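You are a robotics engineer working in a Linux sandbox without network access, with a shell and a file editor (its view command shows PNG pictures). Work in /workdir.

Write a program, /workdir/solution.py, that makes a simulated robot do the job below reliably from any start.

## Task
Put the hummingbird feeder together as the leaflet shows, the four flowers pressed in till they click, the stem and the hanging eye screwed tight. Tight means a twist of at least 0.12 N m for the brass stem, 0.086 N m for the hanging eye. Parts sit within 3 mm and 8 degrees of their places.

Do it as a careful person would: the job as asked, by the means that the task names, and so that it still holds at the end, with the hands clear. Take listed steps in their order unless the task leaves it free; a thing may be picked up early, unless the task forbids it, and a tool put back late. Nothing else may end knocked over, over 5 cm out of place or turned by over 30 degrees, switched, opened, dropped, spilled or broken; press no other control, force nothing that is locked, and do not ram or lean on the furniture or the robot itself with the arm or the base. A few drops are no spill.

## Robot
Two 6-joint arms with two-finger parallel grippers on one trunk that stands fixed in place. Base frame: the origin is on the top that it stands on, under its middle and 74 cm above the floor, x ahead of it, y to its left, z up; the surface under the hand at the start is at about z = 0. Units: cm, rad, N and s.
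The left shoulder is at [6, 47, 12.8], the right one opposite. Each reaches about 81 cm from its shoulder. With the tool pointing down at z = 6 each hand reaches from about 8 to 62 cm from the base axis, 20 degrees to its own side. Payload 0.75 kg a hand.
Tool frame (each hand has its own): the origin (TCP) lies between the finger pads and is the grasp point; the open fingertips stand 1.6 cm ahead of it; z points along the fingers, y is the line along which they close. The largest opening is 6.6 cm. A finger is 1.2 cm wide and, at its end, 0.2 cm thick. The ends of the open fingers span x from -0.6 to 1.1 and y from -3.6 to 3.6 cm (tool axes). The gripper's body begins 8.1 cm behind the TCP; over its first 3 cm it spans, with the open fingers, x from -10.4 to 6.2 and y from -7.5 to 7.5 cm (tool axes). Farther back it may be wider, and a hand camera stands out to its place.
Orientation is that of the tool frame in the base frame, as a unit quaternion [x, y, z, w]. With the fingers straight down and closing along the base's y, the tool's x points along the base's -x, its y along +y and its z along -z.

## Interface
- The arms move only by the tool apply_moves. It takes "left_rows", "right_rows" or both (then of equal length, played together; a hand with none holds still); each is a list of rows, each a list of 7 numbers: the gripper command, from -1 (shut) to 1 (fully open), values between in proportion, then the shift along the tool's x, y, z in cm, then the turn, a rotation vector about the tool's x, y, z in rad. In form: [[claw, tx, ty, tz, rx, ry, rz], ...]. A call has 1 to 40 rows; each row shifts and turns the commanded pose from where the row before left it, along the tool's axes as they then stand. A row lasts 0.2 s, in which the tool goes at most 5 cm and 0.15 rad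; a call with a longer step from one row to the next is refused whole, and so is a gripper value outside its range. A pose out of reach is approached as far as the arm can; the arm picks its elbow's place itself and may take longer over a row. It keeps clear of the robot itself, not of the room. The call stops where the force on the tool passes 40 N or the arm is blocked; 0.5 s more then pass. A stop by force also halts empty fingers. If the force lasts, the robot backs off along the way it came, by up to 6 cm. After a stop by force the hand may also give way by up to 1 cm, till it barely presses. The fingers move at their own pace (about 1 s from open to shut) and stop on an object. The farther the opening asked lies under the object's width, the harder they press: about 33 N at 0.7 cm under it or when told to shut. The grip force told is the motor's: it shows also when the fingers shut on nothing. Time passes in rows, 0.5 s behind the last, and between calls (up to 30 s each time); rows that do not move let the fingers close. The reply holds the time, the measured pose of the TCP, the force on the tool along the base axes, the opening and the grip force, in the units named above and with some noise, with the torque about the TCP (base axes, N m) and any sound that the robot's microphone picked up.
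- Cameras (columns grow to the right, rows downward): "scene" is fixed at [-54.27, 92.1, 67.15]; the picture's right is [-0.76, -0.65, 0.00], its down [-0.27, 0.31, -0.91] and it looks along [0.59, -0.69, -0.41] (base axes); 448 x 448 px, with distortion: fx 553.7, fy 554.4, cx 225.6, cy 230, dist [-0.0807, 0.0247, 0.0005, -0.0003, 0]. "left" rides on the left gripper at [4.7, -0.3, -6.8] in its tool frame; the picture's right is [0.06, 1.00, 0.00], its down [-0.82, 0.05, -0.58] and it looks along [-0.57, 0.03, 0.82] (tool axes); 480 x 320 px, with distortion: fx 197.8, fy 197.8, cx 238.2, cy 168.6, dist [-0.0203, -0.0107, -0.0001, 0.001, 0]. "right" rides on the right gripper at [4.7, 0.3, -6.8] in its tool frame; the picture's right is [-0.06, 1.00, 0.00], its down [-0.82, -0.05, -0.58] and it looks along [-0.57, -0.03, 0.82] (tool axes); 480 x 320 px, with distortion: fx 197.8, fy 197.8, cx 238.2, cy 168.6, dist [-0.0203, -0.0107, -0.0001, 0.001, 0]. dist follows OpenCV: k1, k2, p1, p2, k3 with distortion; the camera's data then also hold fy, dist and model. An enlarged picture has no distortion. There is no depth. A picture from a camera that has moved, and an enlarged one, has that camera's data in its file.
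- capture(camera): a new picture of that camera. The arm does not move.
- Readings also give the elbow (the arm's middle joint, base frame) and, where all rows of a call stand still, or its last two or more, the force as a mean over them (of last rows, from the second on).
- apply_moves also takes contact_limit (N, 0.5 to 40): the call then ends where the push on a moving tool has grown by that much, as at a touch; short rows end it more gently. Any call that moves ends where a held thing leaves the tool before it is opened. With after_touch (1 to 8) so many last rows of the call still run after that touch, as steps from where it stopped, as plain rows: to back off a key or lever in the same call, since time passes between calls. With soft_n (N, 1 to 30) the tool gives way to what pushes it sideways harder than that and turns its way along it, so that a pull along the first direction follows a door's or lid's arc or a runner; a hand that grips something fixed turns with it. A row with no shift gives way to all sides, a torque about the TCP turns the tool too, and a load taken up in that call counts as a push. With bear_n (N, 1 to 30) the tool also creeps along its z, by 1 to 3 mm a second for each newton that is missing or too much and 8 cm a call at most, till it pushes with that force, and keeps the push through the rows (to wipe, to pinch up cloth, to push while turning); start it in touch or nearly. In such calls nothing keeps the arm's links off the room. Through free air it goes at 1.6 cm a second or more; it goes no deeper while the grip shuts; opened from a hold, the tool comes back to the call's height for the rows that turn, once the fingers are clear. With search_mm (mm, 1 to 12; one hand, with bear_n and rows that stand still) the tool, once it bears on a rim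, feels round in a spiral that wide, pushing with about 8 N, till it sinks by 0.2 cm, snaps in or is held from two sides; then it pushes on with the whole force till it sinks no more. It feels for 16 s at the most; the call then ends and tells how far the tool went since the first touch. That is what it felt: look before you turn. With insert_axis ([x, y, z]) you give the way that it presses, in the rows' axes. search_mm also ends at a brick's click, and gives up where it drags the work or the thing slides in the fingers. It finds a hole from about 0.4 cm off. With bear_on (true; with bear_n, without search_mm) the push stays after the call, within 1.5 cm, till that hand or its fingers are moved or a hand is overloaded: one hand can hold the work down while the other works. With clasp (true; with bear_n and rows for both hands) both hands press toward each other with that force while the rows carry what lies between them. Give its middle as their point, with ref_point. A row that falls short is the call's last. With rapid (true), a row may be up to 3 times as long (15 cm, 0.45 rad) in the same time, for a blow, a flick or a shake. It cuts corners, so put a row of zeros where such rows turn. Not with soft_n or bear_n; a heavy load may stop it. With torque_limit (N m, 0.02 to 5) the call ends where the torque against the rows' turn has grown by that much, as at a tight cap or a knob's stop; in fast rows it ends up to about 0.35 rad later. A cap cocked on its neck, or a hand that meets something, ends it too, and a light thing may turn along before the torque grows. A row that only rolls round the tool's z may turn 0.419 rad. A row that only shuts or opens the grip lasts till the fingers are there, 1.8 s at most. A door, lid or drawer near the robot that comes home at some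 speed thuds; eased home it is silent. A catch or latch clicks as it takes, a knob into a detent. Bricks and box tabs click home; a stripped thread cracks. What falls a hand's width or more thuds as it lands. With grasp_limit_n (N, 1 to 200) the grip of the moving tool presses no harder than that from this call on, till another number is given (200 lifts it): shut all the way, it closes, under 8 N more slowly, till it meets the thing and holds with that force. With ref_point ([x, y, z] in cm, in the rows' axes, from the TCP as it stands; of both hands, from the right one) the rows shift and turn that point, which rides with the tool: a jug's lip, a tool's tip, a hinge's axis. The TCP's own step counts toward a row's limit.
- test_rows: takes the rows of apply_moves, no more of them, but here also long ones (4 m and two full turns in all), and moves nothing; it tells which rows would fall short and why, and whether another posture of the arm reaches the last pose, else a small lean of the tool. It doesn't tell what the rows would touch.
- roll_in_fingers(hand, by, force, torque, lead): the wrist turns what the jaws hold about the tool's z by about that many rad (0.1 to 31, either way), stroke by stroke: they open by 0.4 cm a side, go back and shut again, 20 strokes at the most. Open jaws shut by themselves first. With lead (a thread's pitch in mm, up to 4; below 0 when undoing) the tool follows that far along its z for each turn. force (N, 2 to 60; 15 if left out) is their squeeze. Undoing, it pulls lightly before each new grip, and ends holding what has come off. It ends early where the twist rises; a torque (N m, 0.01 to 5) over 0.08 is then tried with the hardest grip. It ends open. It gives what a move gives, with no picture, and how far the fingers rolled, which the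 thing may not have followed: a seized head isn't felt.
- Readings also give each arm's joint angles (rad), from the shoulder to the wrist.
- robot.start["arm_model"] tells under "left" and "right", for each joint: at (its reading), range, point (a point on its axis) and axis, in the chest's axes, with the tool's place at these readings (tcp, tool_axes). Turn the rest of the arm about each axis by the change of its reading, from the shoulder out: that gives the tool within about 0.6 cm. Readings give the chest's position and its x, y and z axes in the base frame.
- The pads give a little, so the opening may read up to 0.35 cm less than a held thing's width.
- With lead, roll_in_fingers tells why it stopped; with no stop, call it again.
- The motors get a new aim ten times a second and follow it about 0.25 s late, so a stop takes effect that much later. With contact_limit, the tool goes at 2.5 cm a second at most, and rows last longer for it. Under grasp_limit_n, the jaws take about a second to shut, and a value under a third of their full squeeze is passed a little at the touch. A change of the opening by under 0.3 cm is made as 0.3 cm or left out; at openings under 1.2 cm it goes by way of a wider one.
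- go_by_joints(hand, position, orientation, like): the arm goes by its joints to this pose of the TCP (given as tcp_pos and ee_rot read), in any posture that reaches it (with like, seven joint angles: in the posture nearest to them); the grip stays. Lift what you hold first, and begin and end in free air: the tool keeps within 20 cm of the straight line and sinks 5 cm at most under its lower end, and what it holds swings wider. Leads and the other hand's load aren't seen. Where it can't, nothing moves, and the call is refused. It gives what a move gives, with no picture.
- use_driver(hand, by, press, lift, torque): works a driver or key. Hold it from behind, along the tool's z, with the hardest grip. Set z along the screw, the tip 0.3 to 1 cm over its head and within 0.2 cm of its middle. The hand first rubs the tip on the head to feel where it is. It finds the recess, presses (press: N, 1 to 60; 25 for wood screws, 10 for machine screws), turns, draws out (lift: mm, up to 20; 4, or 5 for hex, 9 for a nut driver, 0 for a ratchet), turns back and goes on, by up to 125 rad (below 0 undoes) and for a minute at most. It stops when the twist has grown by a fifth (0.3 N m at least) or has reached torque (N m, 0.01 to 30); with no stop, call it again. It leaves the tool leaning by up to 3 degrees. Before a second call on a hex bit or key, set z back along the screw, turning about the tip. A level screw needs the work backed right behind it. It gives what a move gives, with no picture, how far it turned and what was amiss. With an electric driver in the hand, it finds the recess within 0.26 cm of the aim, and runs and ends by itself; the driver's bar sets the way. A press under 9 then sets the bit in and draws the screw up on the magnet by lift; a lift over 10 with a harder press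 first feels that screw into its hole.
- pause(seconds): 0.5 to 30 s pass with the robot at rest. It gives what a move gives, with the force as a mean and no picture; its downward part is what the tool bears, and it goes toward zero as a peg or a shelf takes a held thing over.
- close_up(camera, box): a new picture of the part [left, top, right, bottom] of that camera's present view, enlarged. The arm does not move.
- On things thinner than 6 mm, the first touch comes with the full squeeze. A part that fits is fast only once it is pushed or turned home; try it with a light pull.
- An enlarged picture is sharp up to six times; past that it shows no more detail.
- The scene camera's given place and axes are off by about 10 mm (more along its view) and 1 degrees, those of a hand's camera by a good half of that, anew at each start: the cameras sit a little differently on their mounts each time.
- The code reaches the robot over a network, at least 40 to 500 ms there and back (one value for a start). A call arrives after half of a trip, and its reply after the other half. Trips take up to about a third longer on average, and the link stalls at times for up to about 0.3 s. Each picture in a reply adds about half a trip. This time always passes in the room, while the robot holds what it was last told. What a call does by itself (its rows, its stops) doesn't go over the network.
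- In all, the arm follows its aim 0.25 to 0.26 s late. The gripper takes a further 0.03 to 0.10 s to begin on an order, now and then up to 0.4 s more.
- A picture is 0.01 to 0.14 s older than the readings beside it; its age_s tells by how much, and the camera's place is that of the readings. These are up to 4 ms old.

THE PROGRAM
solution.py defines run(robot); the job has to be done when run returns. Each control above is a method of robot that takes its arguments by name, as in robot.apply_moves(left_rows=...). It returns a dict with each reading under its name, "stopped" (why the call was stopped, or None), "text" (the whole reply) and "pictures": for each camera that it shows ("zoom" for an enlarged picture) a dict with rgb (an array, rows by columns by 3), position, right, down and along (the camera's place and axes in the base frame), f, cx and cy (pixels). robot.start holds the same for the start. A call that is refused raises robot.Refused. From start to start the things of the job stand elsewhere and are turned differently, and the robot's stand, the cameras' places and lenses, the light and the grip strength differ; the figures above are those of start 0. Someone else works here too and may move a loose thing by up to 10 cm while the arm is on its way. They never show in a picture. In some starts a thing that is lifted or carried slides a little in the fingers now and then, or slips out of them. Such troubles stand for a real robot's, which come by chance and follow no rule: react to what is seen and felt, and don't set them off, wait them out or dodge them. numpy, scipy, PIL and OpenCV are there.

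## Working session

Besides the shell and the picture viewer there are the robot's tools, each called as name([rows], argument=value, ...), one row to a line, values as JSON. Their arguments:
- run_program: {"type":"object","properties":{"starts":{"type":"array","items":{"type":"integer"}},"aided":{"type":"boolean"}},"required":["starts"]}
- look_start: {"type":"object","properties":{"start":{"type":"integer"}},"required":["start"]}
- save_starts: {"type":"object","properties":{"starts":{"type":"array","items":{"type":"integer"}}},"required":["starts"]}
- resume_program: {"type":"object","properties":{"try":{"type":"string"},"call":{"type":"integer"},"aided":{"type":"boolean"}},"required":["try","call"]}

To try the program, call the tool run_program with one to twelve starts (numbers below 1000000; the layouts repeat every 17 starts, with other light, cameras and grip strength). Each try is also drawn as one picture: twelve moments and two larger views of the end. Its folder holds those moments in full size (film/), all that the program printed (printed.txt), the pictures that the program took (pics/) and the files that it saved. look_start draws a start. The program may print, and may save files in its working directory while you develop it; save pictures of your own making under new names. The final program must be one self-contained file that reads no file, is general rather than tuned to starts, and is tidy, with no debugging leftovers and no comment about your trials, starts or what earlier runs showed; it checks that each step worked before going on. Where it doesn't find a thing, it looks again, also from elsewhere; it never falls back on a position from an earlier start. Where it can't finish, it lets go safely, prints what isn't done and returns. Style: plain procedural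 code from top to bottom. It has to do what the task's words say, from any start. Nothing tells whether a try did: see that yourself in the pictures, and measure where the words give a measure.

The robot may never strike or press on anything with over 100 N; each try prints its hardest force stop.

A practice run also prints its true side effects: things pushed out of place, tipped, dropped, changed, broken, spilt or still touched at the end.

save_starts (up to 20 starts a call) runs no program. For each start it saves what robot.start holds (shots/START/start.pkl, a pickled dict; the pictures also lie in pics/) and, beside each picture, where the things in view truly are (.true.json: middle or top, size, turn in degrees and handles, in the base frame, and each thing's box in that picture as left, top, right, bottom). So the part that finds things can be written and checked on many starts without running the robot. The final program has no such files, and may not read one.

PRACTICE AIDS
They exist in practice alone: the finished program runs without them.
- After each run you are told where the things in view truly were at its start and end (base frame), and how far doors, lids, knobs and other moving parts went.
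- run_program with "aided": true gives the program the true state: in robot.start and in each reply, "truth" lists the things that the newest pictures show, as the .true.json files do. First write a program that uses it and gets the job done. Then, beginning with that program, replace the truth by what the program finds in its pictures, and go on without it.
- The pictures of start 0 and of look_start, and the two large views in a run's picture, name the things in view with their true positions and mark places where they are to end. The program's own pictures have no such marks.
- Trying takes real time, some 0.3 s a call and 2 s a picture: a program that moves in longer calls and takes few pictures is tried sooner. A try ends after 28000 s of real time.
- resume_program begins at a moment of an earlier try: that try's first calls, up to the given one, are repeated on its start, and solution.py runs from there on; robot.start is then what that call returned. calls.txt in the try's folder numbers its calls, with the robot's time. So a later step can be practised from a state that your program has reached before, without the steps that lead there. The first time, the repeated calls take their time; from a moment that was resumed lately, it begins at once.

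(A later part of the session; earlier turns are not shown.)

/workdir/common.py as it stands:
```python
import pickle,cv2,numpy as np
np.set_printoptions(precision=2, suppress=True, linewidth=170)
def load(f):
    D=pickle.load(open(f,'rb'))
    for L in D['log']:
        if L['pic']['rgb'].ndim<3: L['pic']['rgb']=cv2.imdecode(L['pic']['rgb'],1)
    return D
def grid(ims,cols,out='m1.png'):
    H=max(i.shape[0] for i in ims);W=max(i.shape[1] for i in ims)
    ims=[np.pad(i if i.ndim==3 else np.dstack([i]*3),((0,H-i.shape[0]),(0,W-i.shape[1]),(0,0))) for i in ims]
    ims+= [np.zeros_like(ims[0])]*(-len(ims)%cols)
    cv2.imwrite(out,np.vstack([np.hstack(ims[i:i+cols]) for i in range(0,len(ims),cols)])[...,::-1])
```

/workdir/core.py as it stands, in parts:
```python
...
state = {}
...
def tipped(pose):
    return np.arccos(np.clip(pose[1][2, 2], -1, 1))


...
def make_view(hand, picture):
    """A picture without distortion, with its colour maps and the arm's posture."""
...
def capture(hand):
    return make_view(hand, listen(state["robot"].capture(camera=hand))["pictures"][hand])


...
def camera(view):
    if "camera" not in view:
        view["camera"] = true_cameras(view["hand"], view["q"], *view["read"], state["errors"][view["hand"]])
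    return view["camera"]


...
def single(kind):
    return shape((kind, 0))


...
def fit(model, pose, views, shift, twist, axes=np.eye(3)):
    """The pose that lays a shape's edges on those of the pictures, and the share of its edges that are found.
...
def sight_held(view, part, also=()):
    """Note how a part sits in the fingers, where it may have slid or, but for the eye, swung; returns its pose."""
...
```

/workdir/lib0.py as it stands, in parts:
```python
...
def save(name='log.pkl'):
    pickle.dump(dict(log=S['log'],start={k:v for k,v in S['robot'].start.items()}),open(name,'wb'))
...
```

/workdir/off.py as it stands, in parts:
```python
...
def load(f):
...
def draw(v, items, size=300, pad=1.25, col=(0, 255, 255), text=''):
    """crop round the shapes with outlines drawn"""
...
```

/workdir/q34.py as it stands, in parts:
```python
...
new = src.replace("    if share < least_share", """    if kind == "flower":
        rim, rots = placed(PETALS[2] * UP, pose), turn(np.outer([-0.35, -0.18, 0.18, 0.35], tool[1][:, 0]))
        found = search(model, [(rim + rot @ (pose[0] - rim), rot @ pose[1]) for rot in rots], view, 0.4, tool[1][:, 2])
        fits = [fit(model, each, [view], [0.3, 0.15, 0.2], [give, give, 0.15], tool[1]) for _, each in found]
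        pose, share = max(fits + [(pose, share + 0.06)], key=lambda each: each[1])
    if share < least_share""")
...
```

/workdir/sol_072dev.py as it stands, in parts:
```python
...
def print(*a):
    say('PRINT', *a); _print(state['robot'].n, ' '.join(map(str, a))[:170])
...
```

run_program(starts=[75,76,77,78,79,80,81,82,83,84], aided=false)

```text
start 75: the program ran to its end; ended at 2217 s after 1383 calls; force stops 0; side effects: none; picture: runs/072_start75/film.png
truly, at the start (base frame, cm): nectar dish middle [29.7, 6.0, 3.0], turned -85.0 degrees; feeder cover middle [22.2, 27.9, 1.4], turned 68.0 degrees; ant moat middle [16.9, 10.3, 1.0], turned 93.0 degrees; feeder flower middle [38.9, -20.3, 1.1], turned 134.0 degrees; feeder flower middle [20.9, -30.4, 0.9], turned 145.0 degrees; feeder flower middle [42.0, 15.7, 1.1], turned -138.0 degrees; feeder flower middle [37.9, -27.2, 1.1], turned 32.0 degrees; brass stem middle [22.9, -14.4, 7.3], turned 87.0 degrees; hanging eye middle [38.3, -16.3, 0.7], turned -1.0 degrees; small drying block middle [19.9, -18.3, 1.3], turned -93.0 degrees; feeder leaflet middle [62.3, 15.2, 13.3], turned -90.0 degrees
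truly, at the end (base frame, cm): nectar dish middle [19.4, -0.2, 3.0], turned -35.0 degrees; feeder cover middle [19.3, -0.3, 3.4], turned 72.0 degrees; ant moat middle [19.4, -0.2, 14.3], turned -99.0 degrees; feeder flower middle [23.8, -1.7, 3.4], turned 8.0 degrees; feeder flower middle [14.8, 1.2, 3.4], turned 49.0 degrees; feeder flower middle [20.8, 4.2, 3.4], turned 169.0 degrees; feeder flower middle [17.8, -4.7, 3.4], turned 34.0 degrees; brass stem middle [19.4, -0.2, 10.5], turned 158.0 degrees; hanging eye middle [19.4, -0.2, 17.5], turned -73.0 degrees; small drying block middle [19.9, -18.2, 1.3], turned -93.0 degrees; feeder leaflet middle [62.3, 15.2, 13.3], turned -90.0 degrees
Setback: the flower is not where it was
The feeder is put together.

start 76: the program ran to its end; ended at 2025 s after 1320 calls; force stops 0; side effects: none; picture: runs/072_start76/film.png
truly, at the start (base frame, cm): nectar dish middle [22.5, 2.6, 3.0], turned 28.0 degrees; feeder cover middle [26.5, 31.3, 1.4], turned 6.0 degrees; ant moat middle [42.6, 10.6, 1.0], turned -81.0 degrees; feeder flower middle [37.7, -15.6, 1.1], turned -121.0 degrees; feeder flower middle [39.1, -9.7, 1.1], turned 122.0 degrees; feeder flower middle [36.9, 4.2, 1.1], turned -101.0 degrees; feeder flower middle [17.1, -33.9, 1.1], turned 50.0 degrees; brass stem middle [29.3, -16.5, 7.3], turned 90.0 degrees; hanging eye middle [16.4, -23.4, 0.7], turned 126.0 degrees; small drying block middle [26.5, -20.5, 1.3], turned -90.0 degrees; feeder leaflet middle [61.5, 12.7, 13.3], turned -90.0 degrees
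truly, at the end (base frame, cm): nectar dish middle [21.6, 2.9, 3.0], turned 19.0 degrees; feeder cover middle [21.6, 2.9, 3.4], turned -2.0 degrees; ant moat middle [21.7, 3.0, 14.3], turned -2.0 degrees; feeder flower middle [21.4, -1.8, 3.4], turned 166.0 degrees; feeder flower middle [21.8, 7.6, 3.4], turned -137.0 degrees; feeder flower middle [16.9, 3.1, 3.4], turned -19.0 degrees; brass stem middle [21.6, 2.9, 10.5], turned -40.0 degrees; hanging eye middle [21.6, 2.9, 17.5], turned 165.0 degrees; small drying block middle [26.5, -18.4, 1.3], turned -87.0 degrees; feeder leaflet middle [61.5, 12.7, 13.3], turned -90.0 degrees
Setback: the fingers do not hold the stem as they should
The feeder is put together.

start 77: the program ran to its end; ended at 2004 s after 1245 calls; force stops 0; side effects: none; picture: runs/072_start77/film.png
truly, at the start (base frame, cm): nectar dish middle [31.7, 15.4, 3.0], turned -10.0 degrees; feeder cover middle [36.7, 40.1, 1.4], turned 27.0 degrees; ant moat middle [46.0, -3.7, 1.0], turned 138.0 degrees; feeder flower middle [44.1, 5.1, 1.1], turned -169.0 degrees; feeder flower middle [24.7, -25.8, 1.1], turned -126.0 degrees; feeder flower middle [21.5, 0.6, 1.1], turned -36.0 degrees; feeder flower middle [7.0, -25.6, 1.1], turned -179.0 degrees; brass stem middle [36.6, -5.5, 7.3], turned 94.0 degrees; hanging eye middle [18.7, -19.2, 0.7], turned 73.0 degrees; small drying block middle [34.1, -9.7, 1.3], turned -86.0 degrees; feeder leaflet middle [62.1, 5.4, 13.3], turned -91.0 degrees
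truly, at the end (base frame, cm): nectar dish middle [17.6, -0.6, 3.0], turned 44.0 degrees; feeder cover middle [17.6, -0.6, 3.5], turned 7.0 degrees; ant moat middle [17.6, -0.6, 14.3], turned 137.0 degrees; feeder flower middle [22.3, 0.0, 3.4], turned 99.0 degrees; feeder flower middle [18.2, -5.2, 3.4], turned -53.0 degrees; feeder flower middle [17.1, 4.1, 3.4], turned -41.0 degrees; feeder flower middle [13.0, -1.1, 3.4], turned 116.0 degrees; brass stem middle [17.6, -0.6, 10.5], turned -139.0 degrees; hanging eye middle [17.6, -0.6, 17.5], turned 118.0 degrees; small drying block middle [34.1, -9.7, 1.3], turned -86.0 degrees
The feeder is put together.

start 78: the program ran to its end; ended at 1470 s after 943 calls; force stops 12, the hardest at 62 N; side effects: hf stem is still touched; picture: runs/072_start78/film.png
truly, at the start (base frame, cm): nectar dish middle [28.5, 10.6, 3.0], turned 154.0 degrees; feeder cover middle [31.3, 41.4, 1.4], turned -100.0 degrees; ant moat middle [43.1, 6.4, 1.0], turned 172.0 degrees; feeder flower middle [26.2, -4.5, 1.1], turned -30.0 degrees; feeder flower middle [13.8, -19.8, 1.1], turned -19.0 degrees; feeder flower middle [44.3, -10.6, 1.1], turned -151.0 degrees; feeder flower middle [35.3, -3.6, 1.1], turned -101.0 degrees; brass stem middle [31.1, -15.7, 7.3], turned 95.0 degrees; hanging eye middle [15.2, -0.8, 0.7], turned 180.0 degrees; small drying block middle [28.7, -20.0, 1.3], turned -85.0 degrees; feeder leaflet middle [60.4, 3.8, 13.3], turned -96.0 degrees
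truly, at the end (base frame, cm): nectar dish middle [35.5, 25.0, 3.4], turned -68.0 degrees; feeder cover middle [35.5, 25.0, 3.9], turned -41.0 degrees; ant moat middle [28.5, -10.9, 2.6], turned -20.0 degrees; feeder flower middle [38.6, 28.5, 4.1], turned 15.0 degrees; feeder flower middle [39.1, 21.9, 4.0], turned 55.0 degrees; feeder flower middle [31.9, 28.0, 3.7], turned 29.0 degrees; feeder flower middle [32.4, 21.4, 3.5], turned -104.0 degrees; brass stem middle [35.0, 24.9, 10.9], turned -55.0 degrees; hanging eye middle [4.6, -19.8, 2.2], turned 119.0 degrees; small drying block middle [28.7, -19.9, 1.3], turned -85.0 degrees; feeder leaflet middle [60.4, 3.8, 13.3], turned -96.0 degrees
eft arm was stopped: stopped in row 2 (left hand): the held thing left the tool; the commanded pose is now the measured one
Setback: the left arm was stopped: stopped in row 3 (left hand): the force on the tool passed its limit at 50 N (the readings are from after the stop); the commanded pose is now the measured one
Setback: the left arm was stopped: stopped in row 3 (left hand): the force on the tool passed its limit at 57 N (the readings are from after the stop); the commanded pose is now the measured one
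Setback: the left arm was stopped: stopped in row 3 (left hand): the force on the tool passed its limit at 56 N (the readings are from after the stop); the commanded pose is now the measured one
Setback: the left arm was stopped: stopped in row 3 (left hand): the force on the tool passed its limit at 57 N (the readings are from after the stop); the commanded pose is now the measured one
Setback: the left arm was stopped: stopped in row 3 (left hand): the force on the tool passed its limit at 55 N (the readings are from after the stop); the commanded pose is now the measured one
Setback: the left arm was stopped: stopped in row 2 (left hand): the force on the tool passed its limit at 60 N (the readings are from after the stop); the commanded pose is now the measured one
Setback: the left arm was stopped: stopped in row 3 (left hand): the force on the tool passed its limit at 57 N (the readings are from after the stop); the commanded pose is now the measured one
Setback: the left arm was stopped: stopped in row 3 (left hand): the force on the tool passed its limit at 58 N (the readings are from after the stop); the commanded pose is now the measured one
Setback: the left arm was stopped: stopped in row 3 (left hand): the force on the tool passed its limit at 52 N (the readings are from after the stop); the commanded pose is now the measured one
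Setback: the left arm was stopped: stopped in row 2 (left hand): the force on the tool passed its limit at 55 N (the readings are from after the stop); the commanded pose is now the measured one
Setback: the left arm was stopped: stopped in row 3 (left hand): the force on the tool passed its limit at 52 N (the readings are from after the stop); the commanded pose is now the measured one
The hands are not clear: the left arm was stopped: stopped in row 2 (left hand): the force on the tool passed its limit at 62 N (the readings are from after the stop); the commanded pose is now the measured one
Not done: moat, eye

start 79: the program ran to its end; ended at 2074 s after 1223 calls; force stops 0; side effects: none; picture: runs/072_start79/film.png
truly, at the start (base frame, cm): nectar dish middle [14.1, 6.0, 3.0], turned -6.0 degrees; feeder cover middle [31.2, 39.2, 1.4], turned -97.0 degrees; ant moat middle [27.7, 17.2, 1.0], turned -164.0 degrees; feeder flower middle [30.9, -1.1, 1.1], turned 76.0 degrees; feeder flower middle [32.6, -21.2, 1.1], turned 167.0 degrees; feeder flower middle [41.4, -7.5, 1.1], turned -51.0 degrees; feeder flower middle [11.2, -19.3, 1.1], turned 74.0 degrees; brass stem middle [26.2, -13.1, 7.3], turned 94.0 degrees; hanging eye middle [20.0, -25.1, 2.3], turned -175.0 degrees; feeder leaflet middle [56.2, 3.5, 13.3], turned -91.0 degrees; small drying block middle [23.7, -17.3, 1.3], turned -86.0 degrees
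truly, at the end (base frame, cm): nectar dish middle [18.7, -0.4, 3.0], turned 25.0 degrees; feeder cover middle [18.7, -0.4, 3.4], turned -97.0 degrees; ant moat middle [18.6, -0.4, 14.3], turned -80.0 degrees; feeder flower middle [14.0, 0.1, 3.4], turned 45.0 degrees; feeder flower middle [19.2, 4.2, 3.4], turned 88.0 degrees; feeder flower middle [23.3, -1.0, 3.4], turned -14.0 degrees; feeder flower middle [18.1, -5.1, 3.4], turned 88.0 degrees; brass stem middle [18.7, -0.4, 10.5], turned -152.0 degrees; hanging eye middle [18.7, -0.4, 17.5], turned -19.0 degrees; small drying block middle [23.7, -17.5, 1.3], turned -85.0 degrees; feeder leaflet middle [56.2, 3.5, 13.3], turned -91.0 degrees
The feeder is put together.

start 80: the program ran to its end; ended at 2225 s after 1359 calls; force stops 0; side effects: none; picture: runs/072_start80/film.png
truly, at the start (base frame, cm): nectar dish middle [39.2, 6.8, 3.0], turned -109.0 degrees; feeder cover middle [27.3, 30.4, 1.4], turned -157.0 degrees; ant moat middle [42.1, -25.8, 1.0], turned 107.0 degrees; feeder flower middle [38.6, -11.4, 1.1], turned 92.0 degrees; feeder flower middle [23.3, 14.5, 1.1], turned 86.0 degrees; feeder flower middle [26.6, 1.7, 1.1], turned -38.0 degrees; feeder flower middle [18.6, 3.7, 1.1], turned 42.0 degrees; brass stem middle [27.4, -13.2, 7.3], turned 96.0 degrees; hanging eye middle [13.6, -14.9, 0.7], turned -54.0 degrees; small drying block middle [25.0, -17.4, 1.3], turned -84.0 degrees; feeder leaflet middle [60.9, 6.1, 13.3], turned -90.0 degrees
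truly, at the end (base frame, cm): nectar dish middle [19.8, 0.3, 3.0], turned -68.0 degrees; feeder cover middle [19.8, 0.3, 3.4], turned 94.0 degrees; ant moat middle [19.9, 0.3, 14.3], turned -84.0 degrees; feeder flower middle [20.1, -4.4, 3.4], turned 104.0 degrees; feeder flower middle [15.1, 0.0, 3.4], turned -174.0 degrees; feeder flower middle [24.5, 0.6, 3.4], turned -24.0 degrees; feeder flower middle [19.5, 5.0, 3.4], turned 37.0 degrees; brass stem middle [19.8, 0.3, 10.5], turned -159.0 degrees; hanging eye middle [19.8, 0.3, 17.5], turned -107.0 degrees; small drying block middle [25.0, -17.4, 1.3], turned -84.0 degrees
The feeder is put together.

start 81: the program ran to its end; ended at 2073 s after 1221 calls; force stops 0; side effects: none; picture: runs/072_start81/film.png
truly, at the start (base frame, cm): nectar dish middle [31.1, -3.4, 3.0], turned -98.0 degrees; feeder cover middle [16.9, 19.9, 1.4], turned -4.0 degrees; ant moat middle [3.1, -23.6, 1.0], turned 74.0 degrees; feeder flower middle [43.4, -20.9, 1.1], turned -13.0 degrees; feeder flower middle [37.9, -17.0, 1.1], turned -67.0 degrees; feeder flower middle [18.4, -15.2, 1.1], turned 68.0 degrees; feeder flower middle [31.7, -15.6, 1.1], turned -121.0 degrees; brass stem middle [29.3, -26.5, 7.3], turned 90.0 degrees; hanging eye middle [34.7, -41.2, 0.7], turned -50.0 degrees; small drying block middle [26.5, -30.5, 1.3], turned -90.0 degrees
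truly, at the end (base frame, cm): nectar dish middle [17.2, 0.2, 3.0], turned 139.0 degrees; feeder cover middle [17.2, 0.1, 3.4], turned -19.0 degrees; ant moat middle [17.3, 0.1, 14.3], turned 79.0 degrees; feeder flower middle [21.6, -1.4, 3.4], turned -30.0 degrees; feeder flower middle [18.7, 4.6, 3.4], turned -173.0 degrees; feeder flower middle [15.6, -4.3, 3.4], turned 65.0 degrees; feeder flower middle [12.7, 1.7, 3.4], turned 145.0 degrees; brass stem middle [17.2, 0.2, 10.5], turned 146.0 degrees; hanging eye middle [17.2, 0.2, 17.5], turned 95.0 degrees; small drying block middle [26.5, -30.4, 1.3], turned -90.0 degrees
Setback: the flower is not where it was
The feeder is put together.

start 82: the program ran to its end; ended at 2648 s after 1426 calls; force stops 0; side effects: none; picture: runs/072_start82/film.png
truly, at the start (base frame, cm): nectar dish middle [27.0, 7.7, 3.0], turned -91.0 degrees; feeder cover middle [26.9, 34.7, 1.4], turned 40.0 degrees; ant moat middle [40.7, -12.8, 1.0], turned 109.0 degrees; feeder flower middle [5.5, -17.0, 1.1], turned -92.0 degrees; feeder flower middle [2.5, -23.5, 1.1], turned 142.0 degrees; feeder flower middle [22.0, -2.4, 1.3], turned -162.0 degrees; feeder flower middle [34.5, -23.5, 1.1], turned -4.0 degrees; brass stem middle [25.1, -11.3, 7.3], turned 88.0 degrees; hanging eye middle [27.3, -4.2, 1.1], turned 53.0 degrees; small drying block middle [22.2, -15.2, 1.3], turned -92.0 degrees; feeder leaflet middle [57.8, -2.7, 13.3], turned -88.0 degrees
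truly, at the end (base frame, cm): nectar dish middle [16.8, 1.8, 3.0], turned -30.0 degrees; feeder cover middle [16.8, 1.8, 3.4], turned 9.0 degrees; ant moat middle [16.9, 1.8, 14.3], turned -172.0 degrees; feeder flower middle [21.5, 2.5, 3.4], turned 28.0 degrees; feeder flower middle [12.2, 1.1, 3.4], turned 80.0 degrees; feeder flower middle [16.1, 6.4, 3.4], turned 150.0 degrees; feeder flower middle [17.5, -2.9, 3.4], turned 59.0 degrees; brass stem middle [16.8, 1.8, 10.5], turned -163.0 degrees; hanging eye middle [16.8, 1.8, 17.5], turned -26.0 degrees; small drying block middle [22.2, -15.6, 1.3], turned -91.0 degrees
The feeder is put together.

start 83: the program ran to its end; ended at 2074 s after 1449 calls; force stops 0; side effects: none; picture: runs/072_start83/film.png
truly, at the start (base frame, cm): nectar dish middle [32.2, 6.5, 3.0], turned -84.0 degrees; feeder cover middle [24.5, 30.3, 1.4], turned 146.0 degrees; ant moat middle [45.0, -20.5, 1.0], turned 124.0 degrees; feeder flower middle [7.1, -18.1, 1.1], turned -81.0 degrees; feeder flower middle [33.0, -5.9, 1.1], turned 166.0 degrees; feeder flower middle [45.1, -1.4, 1.1], turned -83.0 degrees; feeder flower middle [10.5, -5.1, 1.1], turned -167.0 degrees; brass stem middle [29.3, -16.5, 7.3], turned 90.0 degrees; hanging eye middle [18.9, 6.6, 0.7], turned 105.0 degrees; small drying block middle [26.5, -20.5, 1.3], turned -90.0 degrees; feeder leaflet middle [61.2, -4.6, 13.3], turned -87.0 degrees
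truly, at the end (base frame, cm): nectar dish middle [20.8, 1.7, 3.0], turned -22.0 degrees; feeder cover middle [20.8, 1.6, 3.4], turned 178.0 degrees; ant moat middle [20.8, 1.6, 14.3], turned -135.0 degrees; feeder flower middle [20.6, -3.1, 3.4], turned -68.0 degrees; feeder flower middle [25.5, 1.4, 3.4], turned -162.0 degrees; feeder flower middle [21.0, 6.3, 3.4], turned -10.0 degrees; feeder flower middle [16.1, 1.8, 3.4], turned -62.0 degrees; brass stem middle [20.8, 1.7, 10.5], turned -163.0 degrees; hanging eye middle [20.8, 1.7, 17.5], turned 14.0 degrees; small drying block middle [26.5, -20.5, 1.3], turned -90.0 degrees
The feeder is put together.

start 84: the program ran to its end; ended at 1684 s after 1118 calls; force stops 0; side effects: none; picture: runs/072_start84/film.png
truly, at the start (base frame, cm): nectar dish middle [15.6, -2.3, 3.0], turned -94.0 degrees; feeder cover middle [4.1, 24.2, 1.4], turned -131.0 degrees; ant moat middle [22.2, -17.4, 1.0], turned 43.0 degrees; feeder flower middle [26.9, 7.9, 1.1], turned 102.0 degrees; feeder flower middle [25.0, -33.5, 1.1], turned 69.0 degrees; feeder flower middle [-6.7, -25.4, 1.1], turned -41.0 degrees; feeder flower middle [25.6, -38.9, 1.1], turned -37.0 degrees; brass stem middle [13.8, -19.4, 7.3], turned 92.0 degrees; hanging eye middle [-0.7, -22.5, 0.7], turned -25.0 degrees; feeder leaflet middle [44.2, -13.3, 13.3], turned -85.0 degrees; small drying block middle [11.1, -23.5, 1.3], turned -88.0 degrees
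truly, at the end (base frame, cm): nectar dish middle [18.1, -1.2, 3.0], turned 172.0 degrees; feeder cover middle [18.1, -1.3, 3.4], turned 180.0 degrees; ant moat middle [18.2, -1.2, 14.3], turned 42.0 degrees; feeder flower middle [18.1, 3.4, 3.4], turned 141.0 degrees; feeder flower middle [13.4, -1.3, 3.4], turned -6.0 degrees; feeder flower middle [18.1, -6.0, 3.4], turned -65.0 degrees; feeder flower middle [22.8, -1.3, 3.4], turned 73.0 degrees; brass stem middle [18.1, -1.2, 10.5], turned -178.0 degrees; hanging eye middle [18.1, -1.2, 17.5], turned -76.0 degrees; feeder leaflet middle [44.2, -13.3, 13.3], turned -85.0 degrees; small drying block middle [11.1, -23.4, 1.3], turned -88.0 degrees
While lifting: the right arm was stopped: stopped in row 3 (right hand): the held thing left the tool; the commanded pose is now the measured one
The feeder is put together.
```

```bash
cd /workdir && cat runs/072_start78/printed.txt | cut -c1-200 | head -5; ls runs/072_start78 runs/072_start78/film; ls runs/072_start78/pics | tail -30; grep -n "stopped" runs/072_start78/calls.txt | head -5; sed -n 905,943p runs/072_start78/calls.txt | cut -c1-200
```

```text
Setback: the left arm was stopped: stopped in row 2 (left hand): the held thing left the tool; the commanded pose is now the measured one
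Setback: the left arm was stopped: stopped in row 3 (left hand): the force on the tool passed its limit at 50 N (the readings are from after the stop); the commanded pose is now the measured one
Setback: the left arm was stopped: stopped in row 3 (left hand): the force on the tool passed its limit at 57 N (the readings are from after the stop); the commanded pose is now the measured one
Setback: the left arm was stopped: stopped in row 3 (left hand): the force on the tool passed its limit at 56 N (the readings are from after the stop); the commanded pose is now the measured one
Setback: the left arm was stopped: stopped in row 3 (left hand): the force on the tool passed its limit at 57 N (the readings are from after the stop); the commanded pose is now the measured one
runs/072_start78:
calls.txt
film
film.png
pics
printed.txt
solution.py

runs/072_start78/film:
00_0s.png
01_48s.png
02_89s.png
03_185s.png
04_260s.png
05_363s.png
06_501s.png
07_690s.png
08_905s.png
09_1119s.png
10_1308s.png
11_1470s.png
906_zoom.json
906_zoom.png
910_left.json
910_left.png
911_zoom.json
911_zoom.png
950_left.json
950_left.png
956_left.json
956_left.png
960_left.json
960_left.png
965_left.json
965_left.png
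969_left.json
969_left.png
973_left.json
973_left.png
977_left.json
977_left.png
981_left.json
981_left.png
985_left.json
985_left.png
989_left.json
989_left.png
993_left.json
993_left.png
998_left.json
998_left.png
905 1378.0 s apply_moves
906 1379.1 s apply_moves
907 1380.7 s apply_moves
908 1380.7 s capture
909 1386.2 s apply_moves
910 1387.4 s apply_moves
911 1389.0 s apply_moves
912 1389.0 s capture
913 1398.0 s apply_moves
914 1399.0 s apply_moves
915 1400.4 s apply_moves
916 1400.5 s capture
917 1405.5 s apply_moves
918 1406.4 s apply_moves
919 1407.8 s apply_moves
920 1407.9 s capture
921 1412.7 s apply_moves
922 1413.8 s apply_moves
923 1415.1 s apply_moves
924 1415.2 s capture
925 1424.8 s apply_moves
926 1425.8 s apply_moves
927 1427.4 s apply_moves
928 1427.5 s capture
929 1432.7 s apply_moves
930 1433.7 s apply_moves
931 1435.2 s apply_moves
932 1435.3 s capture
933 1445.5 s apply_moves
934 1446.5 s apply_moves
935 1447.9 s apply_moves
936 1447.9 s capture
937 1453.2 s apply_moves
938 1454.2 s apply_moves
939 1455.6 s apply_moves
940 1455.6 s capture
941 1467.1 s apply_moves
942 1468.9 s apply_moves
943 1469.9 s apply_moves
```

View /workdir/runs/072_start78/film.png

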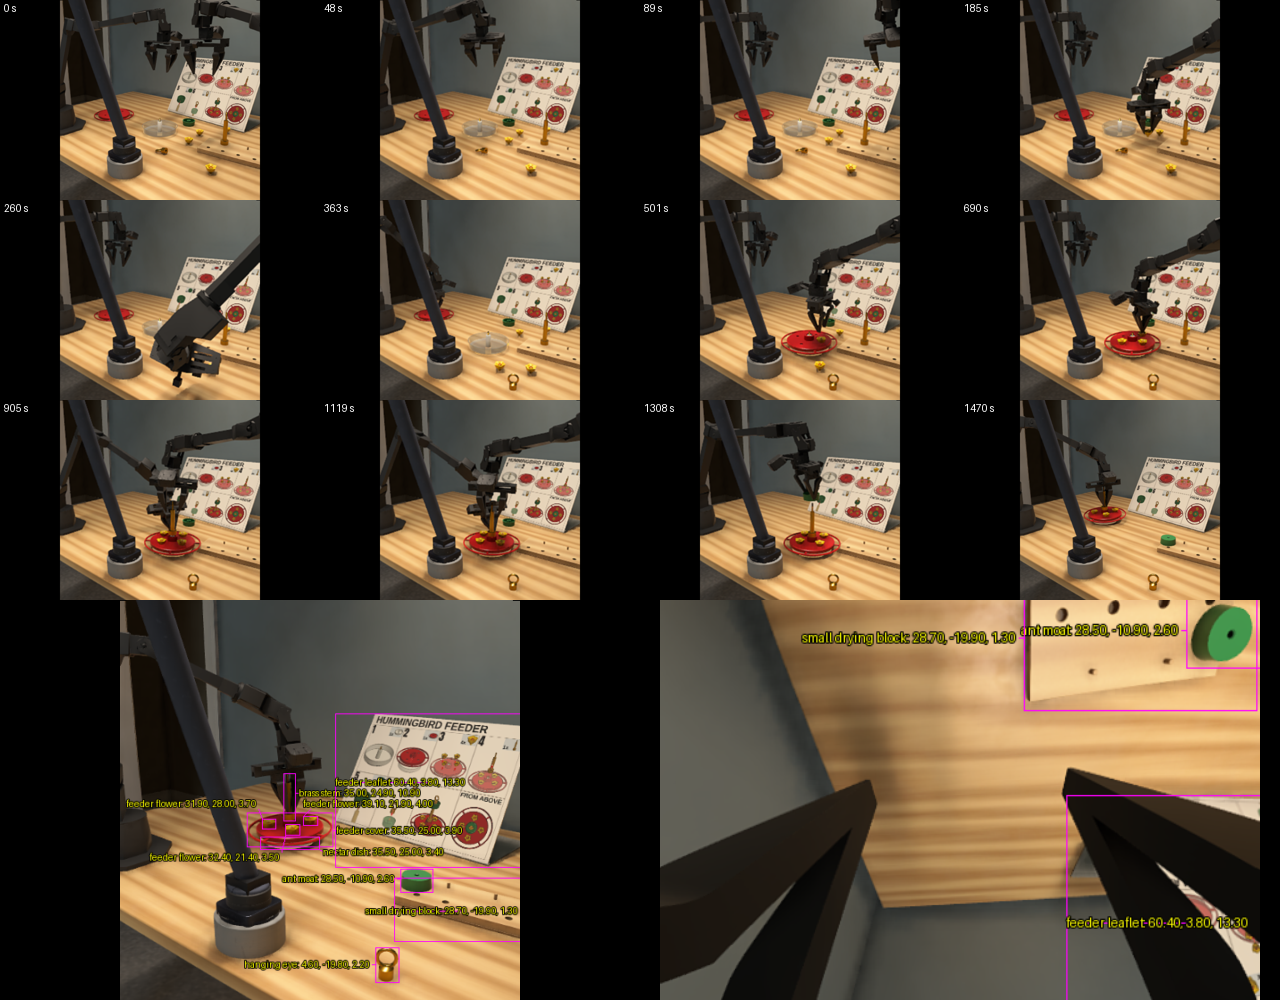

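View /workdir/runs/072_start76/film.png

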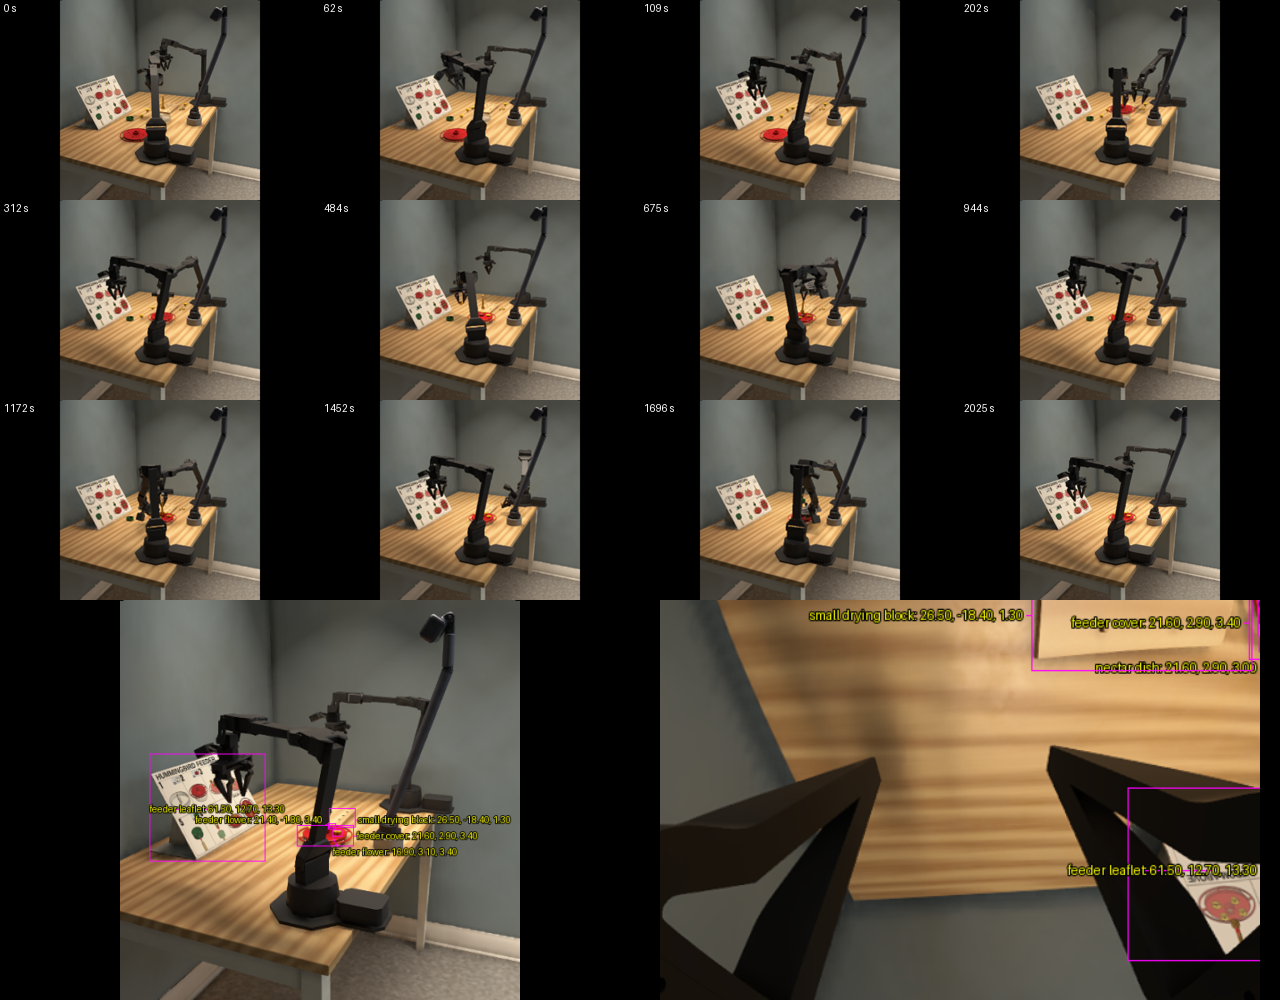

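```bash
cd /workdir && ls runs/072_start78/pics/*.png | sed 's/.*\///' | sort -n | tail -22 | tr '\n' ' '; ls runs/072_start76/pics/*.png | sed 's/.*\///' | sort -n | tail -8 | tr '\n' ' '; sed -n 845,900p runs/072_start78/calls.txt | awk '{printf "%s:%s:%s ", $1,$2,substr($4,1,3)}'; cat > mont.py <<'E'
import sys, cv2, glob, numpy as np
from PIL import Image
ims = []
for a in sys.argv[1:]:
    if 'start' in a: run = a; continue
    f = glob.glob('runs/%s/pics/%03d_*.png' % (run, int(a)))[0]
    im = np.array(Image.open(f).convert('RGB').resize((480, 320)))
    cv2.putText(im, run + ' ' + a, (2, 14), 0, 0.5, (255, 255, 255), 1, cv2.LINE_AA); ims.append(im)
ims += [ims[0] * 0] * (-len(ims) % 3)
Image.fromarray(np.vstack([np.hstack(ims[i:i + 3]) for i in range(0, len(ims), 3)])).save('m1.png')
E
```

```text
847_right.png 857_right.png 893_left.png 894_zoom.png 896_left.png 897_zoom.png 905_left.png 906_zoom.png 910_left.png 911_zoom.png 950_left.png 956_left.png 960_left.png 965_left.png 969_left.png 973_left.png 977_left.png 981_left.png 985_left.png 989_left.png 993_left.png 998_left.png 1268_right.png 1269_zoom.png 1295_right.png 1296_zoom.png 1319_right.png 1320_zoom.png 1347_right.png 1348_zoom.png 845:1290.0:app 846:1291.0:app 847:1292.1:app 848:1293.7:app 849:1295.1:app 850:1295.1:cap 851:1295.3:clo 852:1299.3:app 853:1303.5:app 854:1304.7:app 855:1304.8:cap 856:1304.9:clo 857:1307.6:app 858:1309.0:app 859:1310.3:app 860:1311.7:app 861:1313.1:app 862:1314.1:app 863:1315.1:app 864:1316.1:app 865:1317.2:app 866:1318.1:app 867:1319.1:app 868:1320.1:app 869:1321.0:app 870:1322.0:app 871:1323.0:app 872:1324.0:app 873:1325.4:app 874:1326.4:app 875:1327.4:app 876:1328.4:app 877:1329.8:app 878:1330.8:app 879:1331.8:app 880:1332.8:app 881:1333.7:app 882:1334.7:app 883:1335.7:app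 884:1336.7:app 885:1337.6:app 886:1338.6:app 887:1339.7:app 888:1340.6:app 889:1341.6:app 890:1342.6:app 891:1343.5:app 892:1345.4:app 893:1346.8:app 894:1346.9:cap 895:1351.4:app 896:1357.2:app 897:1359.9:app 898:1360.9:app 899:1362.5:app 900:1362.6:cap 
```

```bash
cd /workdir && python3 mont.py 072_start78 905 910 911 950 956 960 072_start76 1268 1319 1347
```

```text
(no output)
```

View /workdir/m1.png

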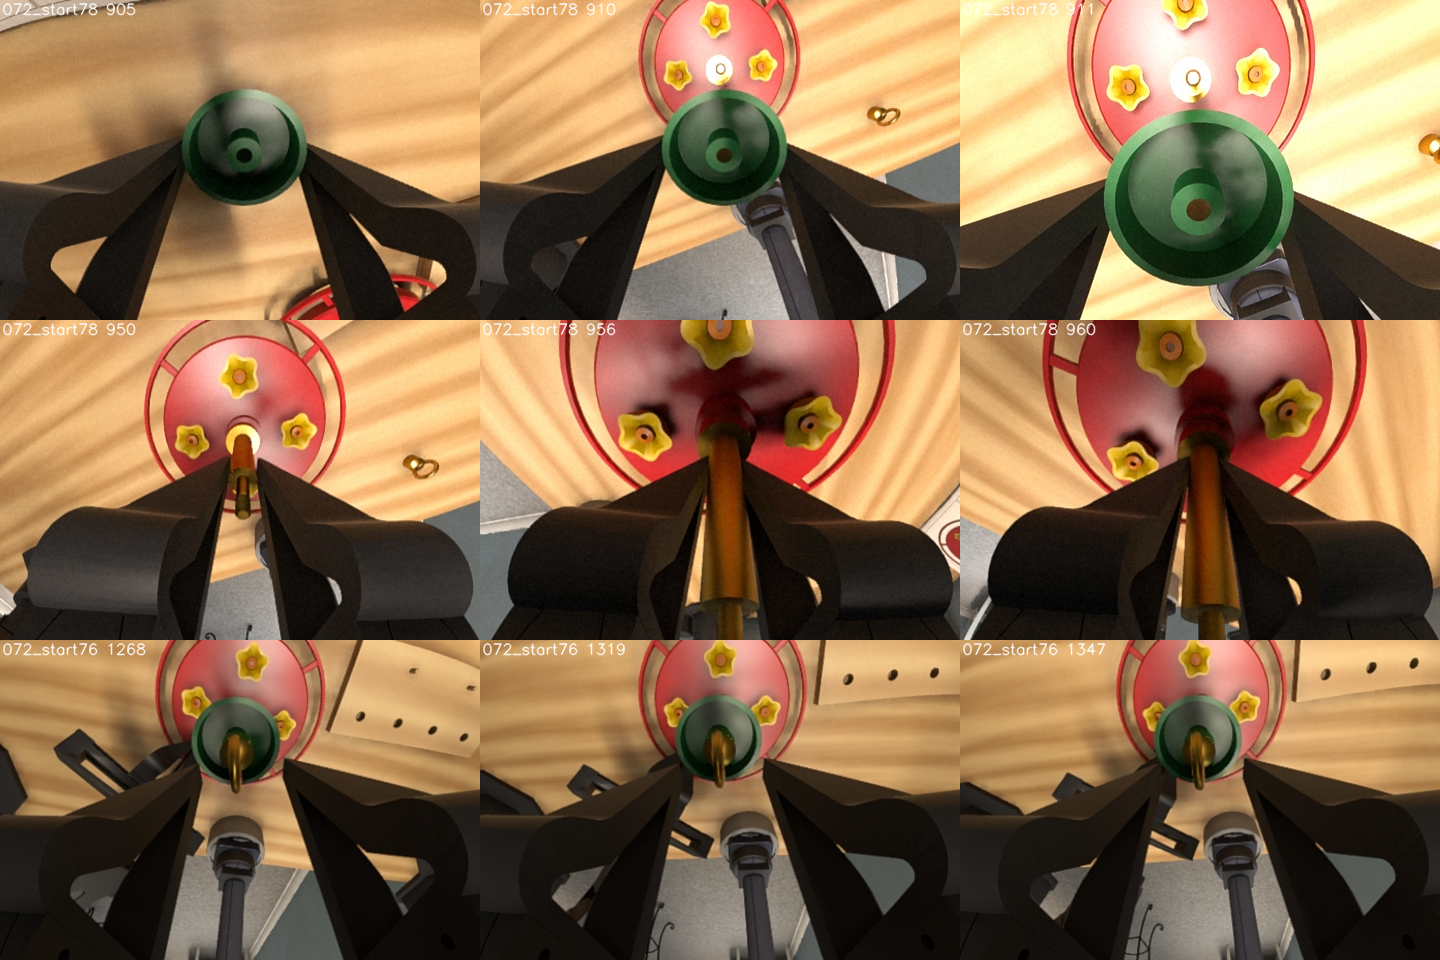

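```bash
cd /workdir && cat > solution.py <<'E'
def run(robot):
    s = robot.start
    print({k: s[k] for k in s if k.startswith('left') and 'joint' not in k})
    for cam in ('left', 'scene'):
        r = robot.capture(camera=cam)
        for t in r.get('truth') or []:
            if 'moat' in t['name'] or 'stem' in t['name']: print(cam, t['name'], t['centre'], t.get('tilt'))
E
```

```text
(no output)
```

resume_program(try="072_start78", call=878, aided=true)

```text
start 78: the program ran to its end; ended at 1331 s after 2 calls; force stops 0; side effects: hf moat is still touched; picture: runs/073_start78/film.png
truly, at the start (base frame, cm): nectar dish middle [28.5, 10.6, 3.0], turned 154.0 degrees; feeder cover middle [31.3, 41.4, 1.4], turned -100.0 degrees; ant moat middle [43.1, 6.4, 1.0], turned 172.0 degrees; feeder flower middle [26.2, -4.5, 1.1], turned -30.0 degrees; feeder flower middle [13.8, -19.8, 1.1], turned -19.0 degrees; feeder flower middle [44.3, -10.6, 1.1], turned -151.0 degrees; feeder flower middle [35.3, -3.6, 1.1], turned -101.0 degrees; brass stem middle [31.1, -15.7, 7.3], turned 95.0 degrees; hanging eye middle [15.2, -0.8, 0.7], turned 180.0 degrees; small drying block middle [28.7, -20.0, 1.3], turned -85.0 degrees; feeder leaflet middle [60.4, 3.8, 13.3], turned -96.0 degrees
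truly, at the end (base frame, cm): nectar dish middle [19.3, -2.0, 3.0], turned -139.0 degrees; feeder cover middle [19.3, -2.1, 3.5], turned -112.0 degrees; ant moat middle [20.0, -2.6, 16.5], turned -180.0 degrees; feeder flower middle [23.7, -3.8, 3.4], turned -56.0 degrees; feeder flower middle [17.6, -6.5, 3.4], turned -16.0 degrees; feeder flower middle [21.0, 2.3, 3.4], turned -42.0 degrees; feeder flower middle [14.9, -0.4, 3.4], turned -175.0 degrees; brass stem middle [19.3, -2.0, 10.5], turned -126.0 degrees; hanging eye middle [4.6, -19.8, 2.2], turned 119.0 degrees; small drying block middle [28.7, -19.9, 1.3], turned -85.0 degrees; feeder leaflet middle [60.4, 3.8, 13.3], turned -96.0 degrees
{'left_tcp_pos': [18.91, -1.68, 16.66], 'left_ee_rot': [0.967, -0.249, 0.052, 0.02], 'left_wrist_force': [5.6, -22.7, 4.7], 'left_moment': [0.4, -0.03, 0.03], 'left_grip_width': 4.94, 'left_grasp_force': 15.5, 'left_elbow': [10.31, 28.8, 37.01]}
left ant moat [20.0, -2.6, 16.5] 61
left brass stem [19.3, -2.0, 10.5] 0
scene ant moat [20.0, -2.6, 16.5] 61
scene brass stem [19.3, -2.0, 10.5] 0
```

```bash
cd /workdir && cp sol_072final.py solution.py && ls runs/073_start78/pics && python3 - <<'E'
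from PIL import Image
import glob
a = Image.open(sorted(glob.glob('runs/073_start78/pics/*_left.png'))[-1]).resize((720, 480))
b = Image.open(sorted(glob.glob('runs/073_start78/pics/*_scene.png'))[-1]).crop((130, 150, 330, 350)).resize((480, 480), Image.LANCZOS)
c = Image.open('runs/072_start78/pics/911_zoom.png'); print(c.size)
c = c.crop((c.width * 0.33, 0, c.width * 0.66, c.height * 0.5)).resize((480, 480), Image.LANCZOS)
im = Image.new('RGB', (1680, 480)); im.paste(a, (0, 0)); im.paste(b, (720, 0)); im.paste(c, (1200, 0)); im.save('m1.png')
E
cat runs/072_start78/pics/910_left.json runs/072_start78/pics/911_zoom.json | tr -d ' \n'
```

```text
936_left.json
936_left.png
937_scene.json
937_scene.png
(480, 320)
{"position":[19.23,-1.36,28.23],"right":[-0.4357,-0.8991,0.041],"down":[-0.7809,0.4002,0.4797],"along":[-0.4477,0.177,-0.8765],"f":197.8,"cx":238.2,"cy":168.6,"fy":197.8,"dist":[-0.0203,-0.0107,-0.0001,0.001,0],"model":"radial","age_s":0.021}{"position":[19.23,-1.36,28.22],"right":[-0.4357,-0.8991,0.0409],"down":[-0.7809,0.4002,0.4798],"along":[-0.4478,0.1771,-0.8765],"f":299.7,"cx":229.3,"cy":229.8,"age_s":0.04}
```

View /workdir/m1.png

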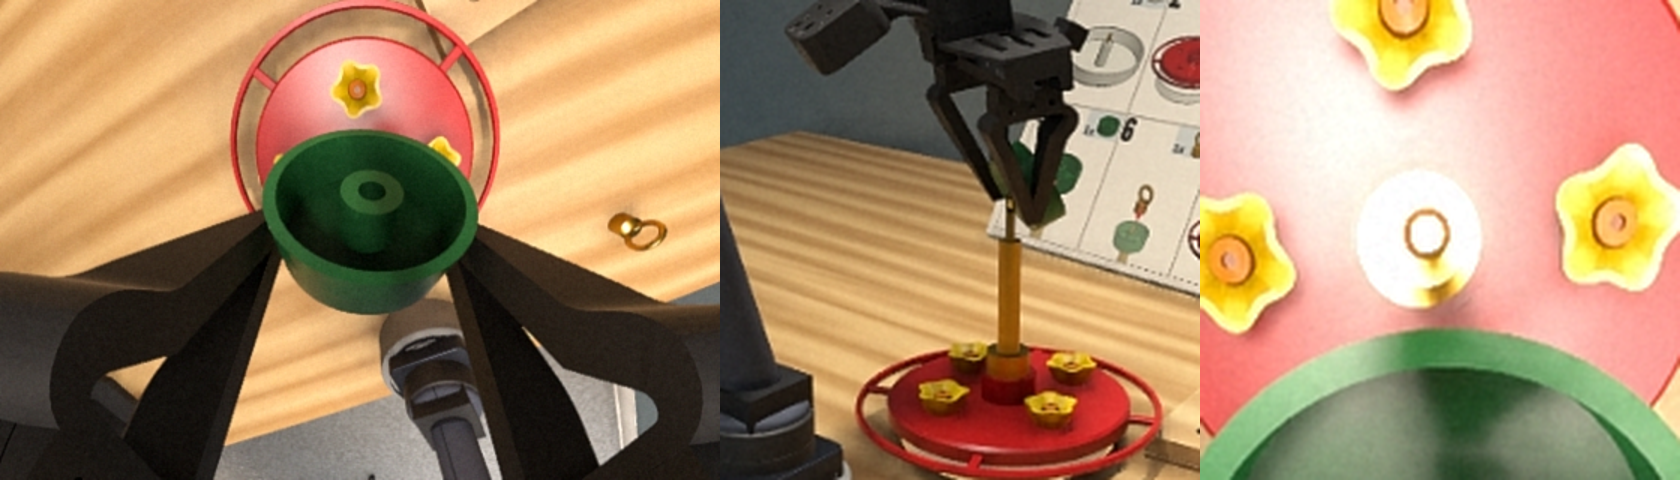

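```bash
cd /workdir && export OMP_NUM_THREADS=1 OPENBLAS_NUM_THREADS=1 && echo held; cat runs/0{54,55,56,62,69}_start*/trace.txt | grep "sight_held: .* moat" | awk '{print $4}' | sort -n | head -12 | tr '\n' ' '; echo; echo standing; cat runs/0{54,55,56,62,69}_start*/trace.txt | grep "sight_standing: .* moat" | awk '{print $4}' | sort -n | head -12 | tr '\n' ' '; echo; cat > q36.py <<'E'
from rv import *
import json
from PIL import Image
A = pickle.load(open('moat_aims.pkl', 'rb'))
# the swung moat of the replay, seen with the held pose that the aim picture shows
def view(f, a):
    p = json.load(open(f + '.json')); p['rgb'] = np.array(Image.open(f + '.png').convert('RGB'))
    v = C.make_view('left', p); v['camera'] = C.camera(a['v']); v['opening'] = 5.1; return v
a = [a for a in A if a['name'] == '069_start73'][0]
C.state.clear(); C.state.update(copy.deepcopy(a['state'])); part = [p for p in C.state['parts'] if 'held' in p][0]
ims = []
for f in ('runs/072_start78/pics/910_left', 'runs/072_start78/pics/910_left', 'runs/073_start78/pics/936_left'):
    v = view(f, a)
    C.least_share = lambda k: 0
    p = C.sight_held(v, part); print(f, np.degrees(C.tipped(p)), C.fit(C.single('moat'), p, [v], 0.01, 0.001)[1]); ims.append(draw(v, [(C.single('moat'), p)], 400))
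grid(ims, 3)
E
python3 q36.py
```

```text
held
0.63 0.66 0.67 0.67 0.69 0.69 0.70 0.70 0.70 0.71 0.71 0.71 
standing
0.75 0.76 0.76 0.77 0.77 0.77 0.78 0.78 0.78 0.78 0.78 0.78 
runs/072_start78/pics/910_left 0.8522422754119805 0.7985435589846961
runs/072_start78/pics/910_left 1.0641349003841614 0.8017811677999528
runs/073_start78/pics/936_left 1.520572698779622 0.2400743916035424
```

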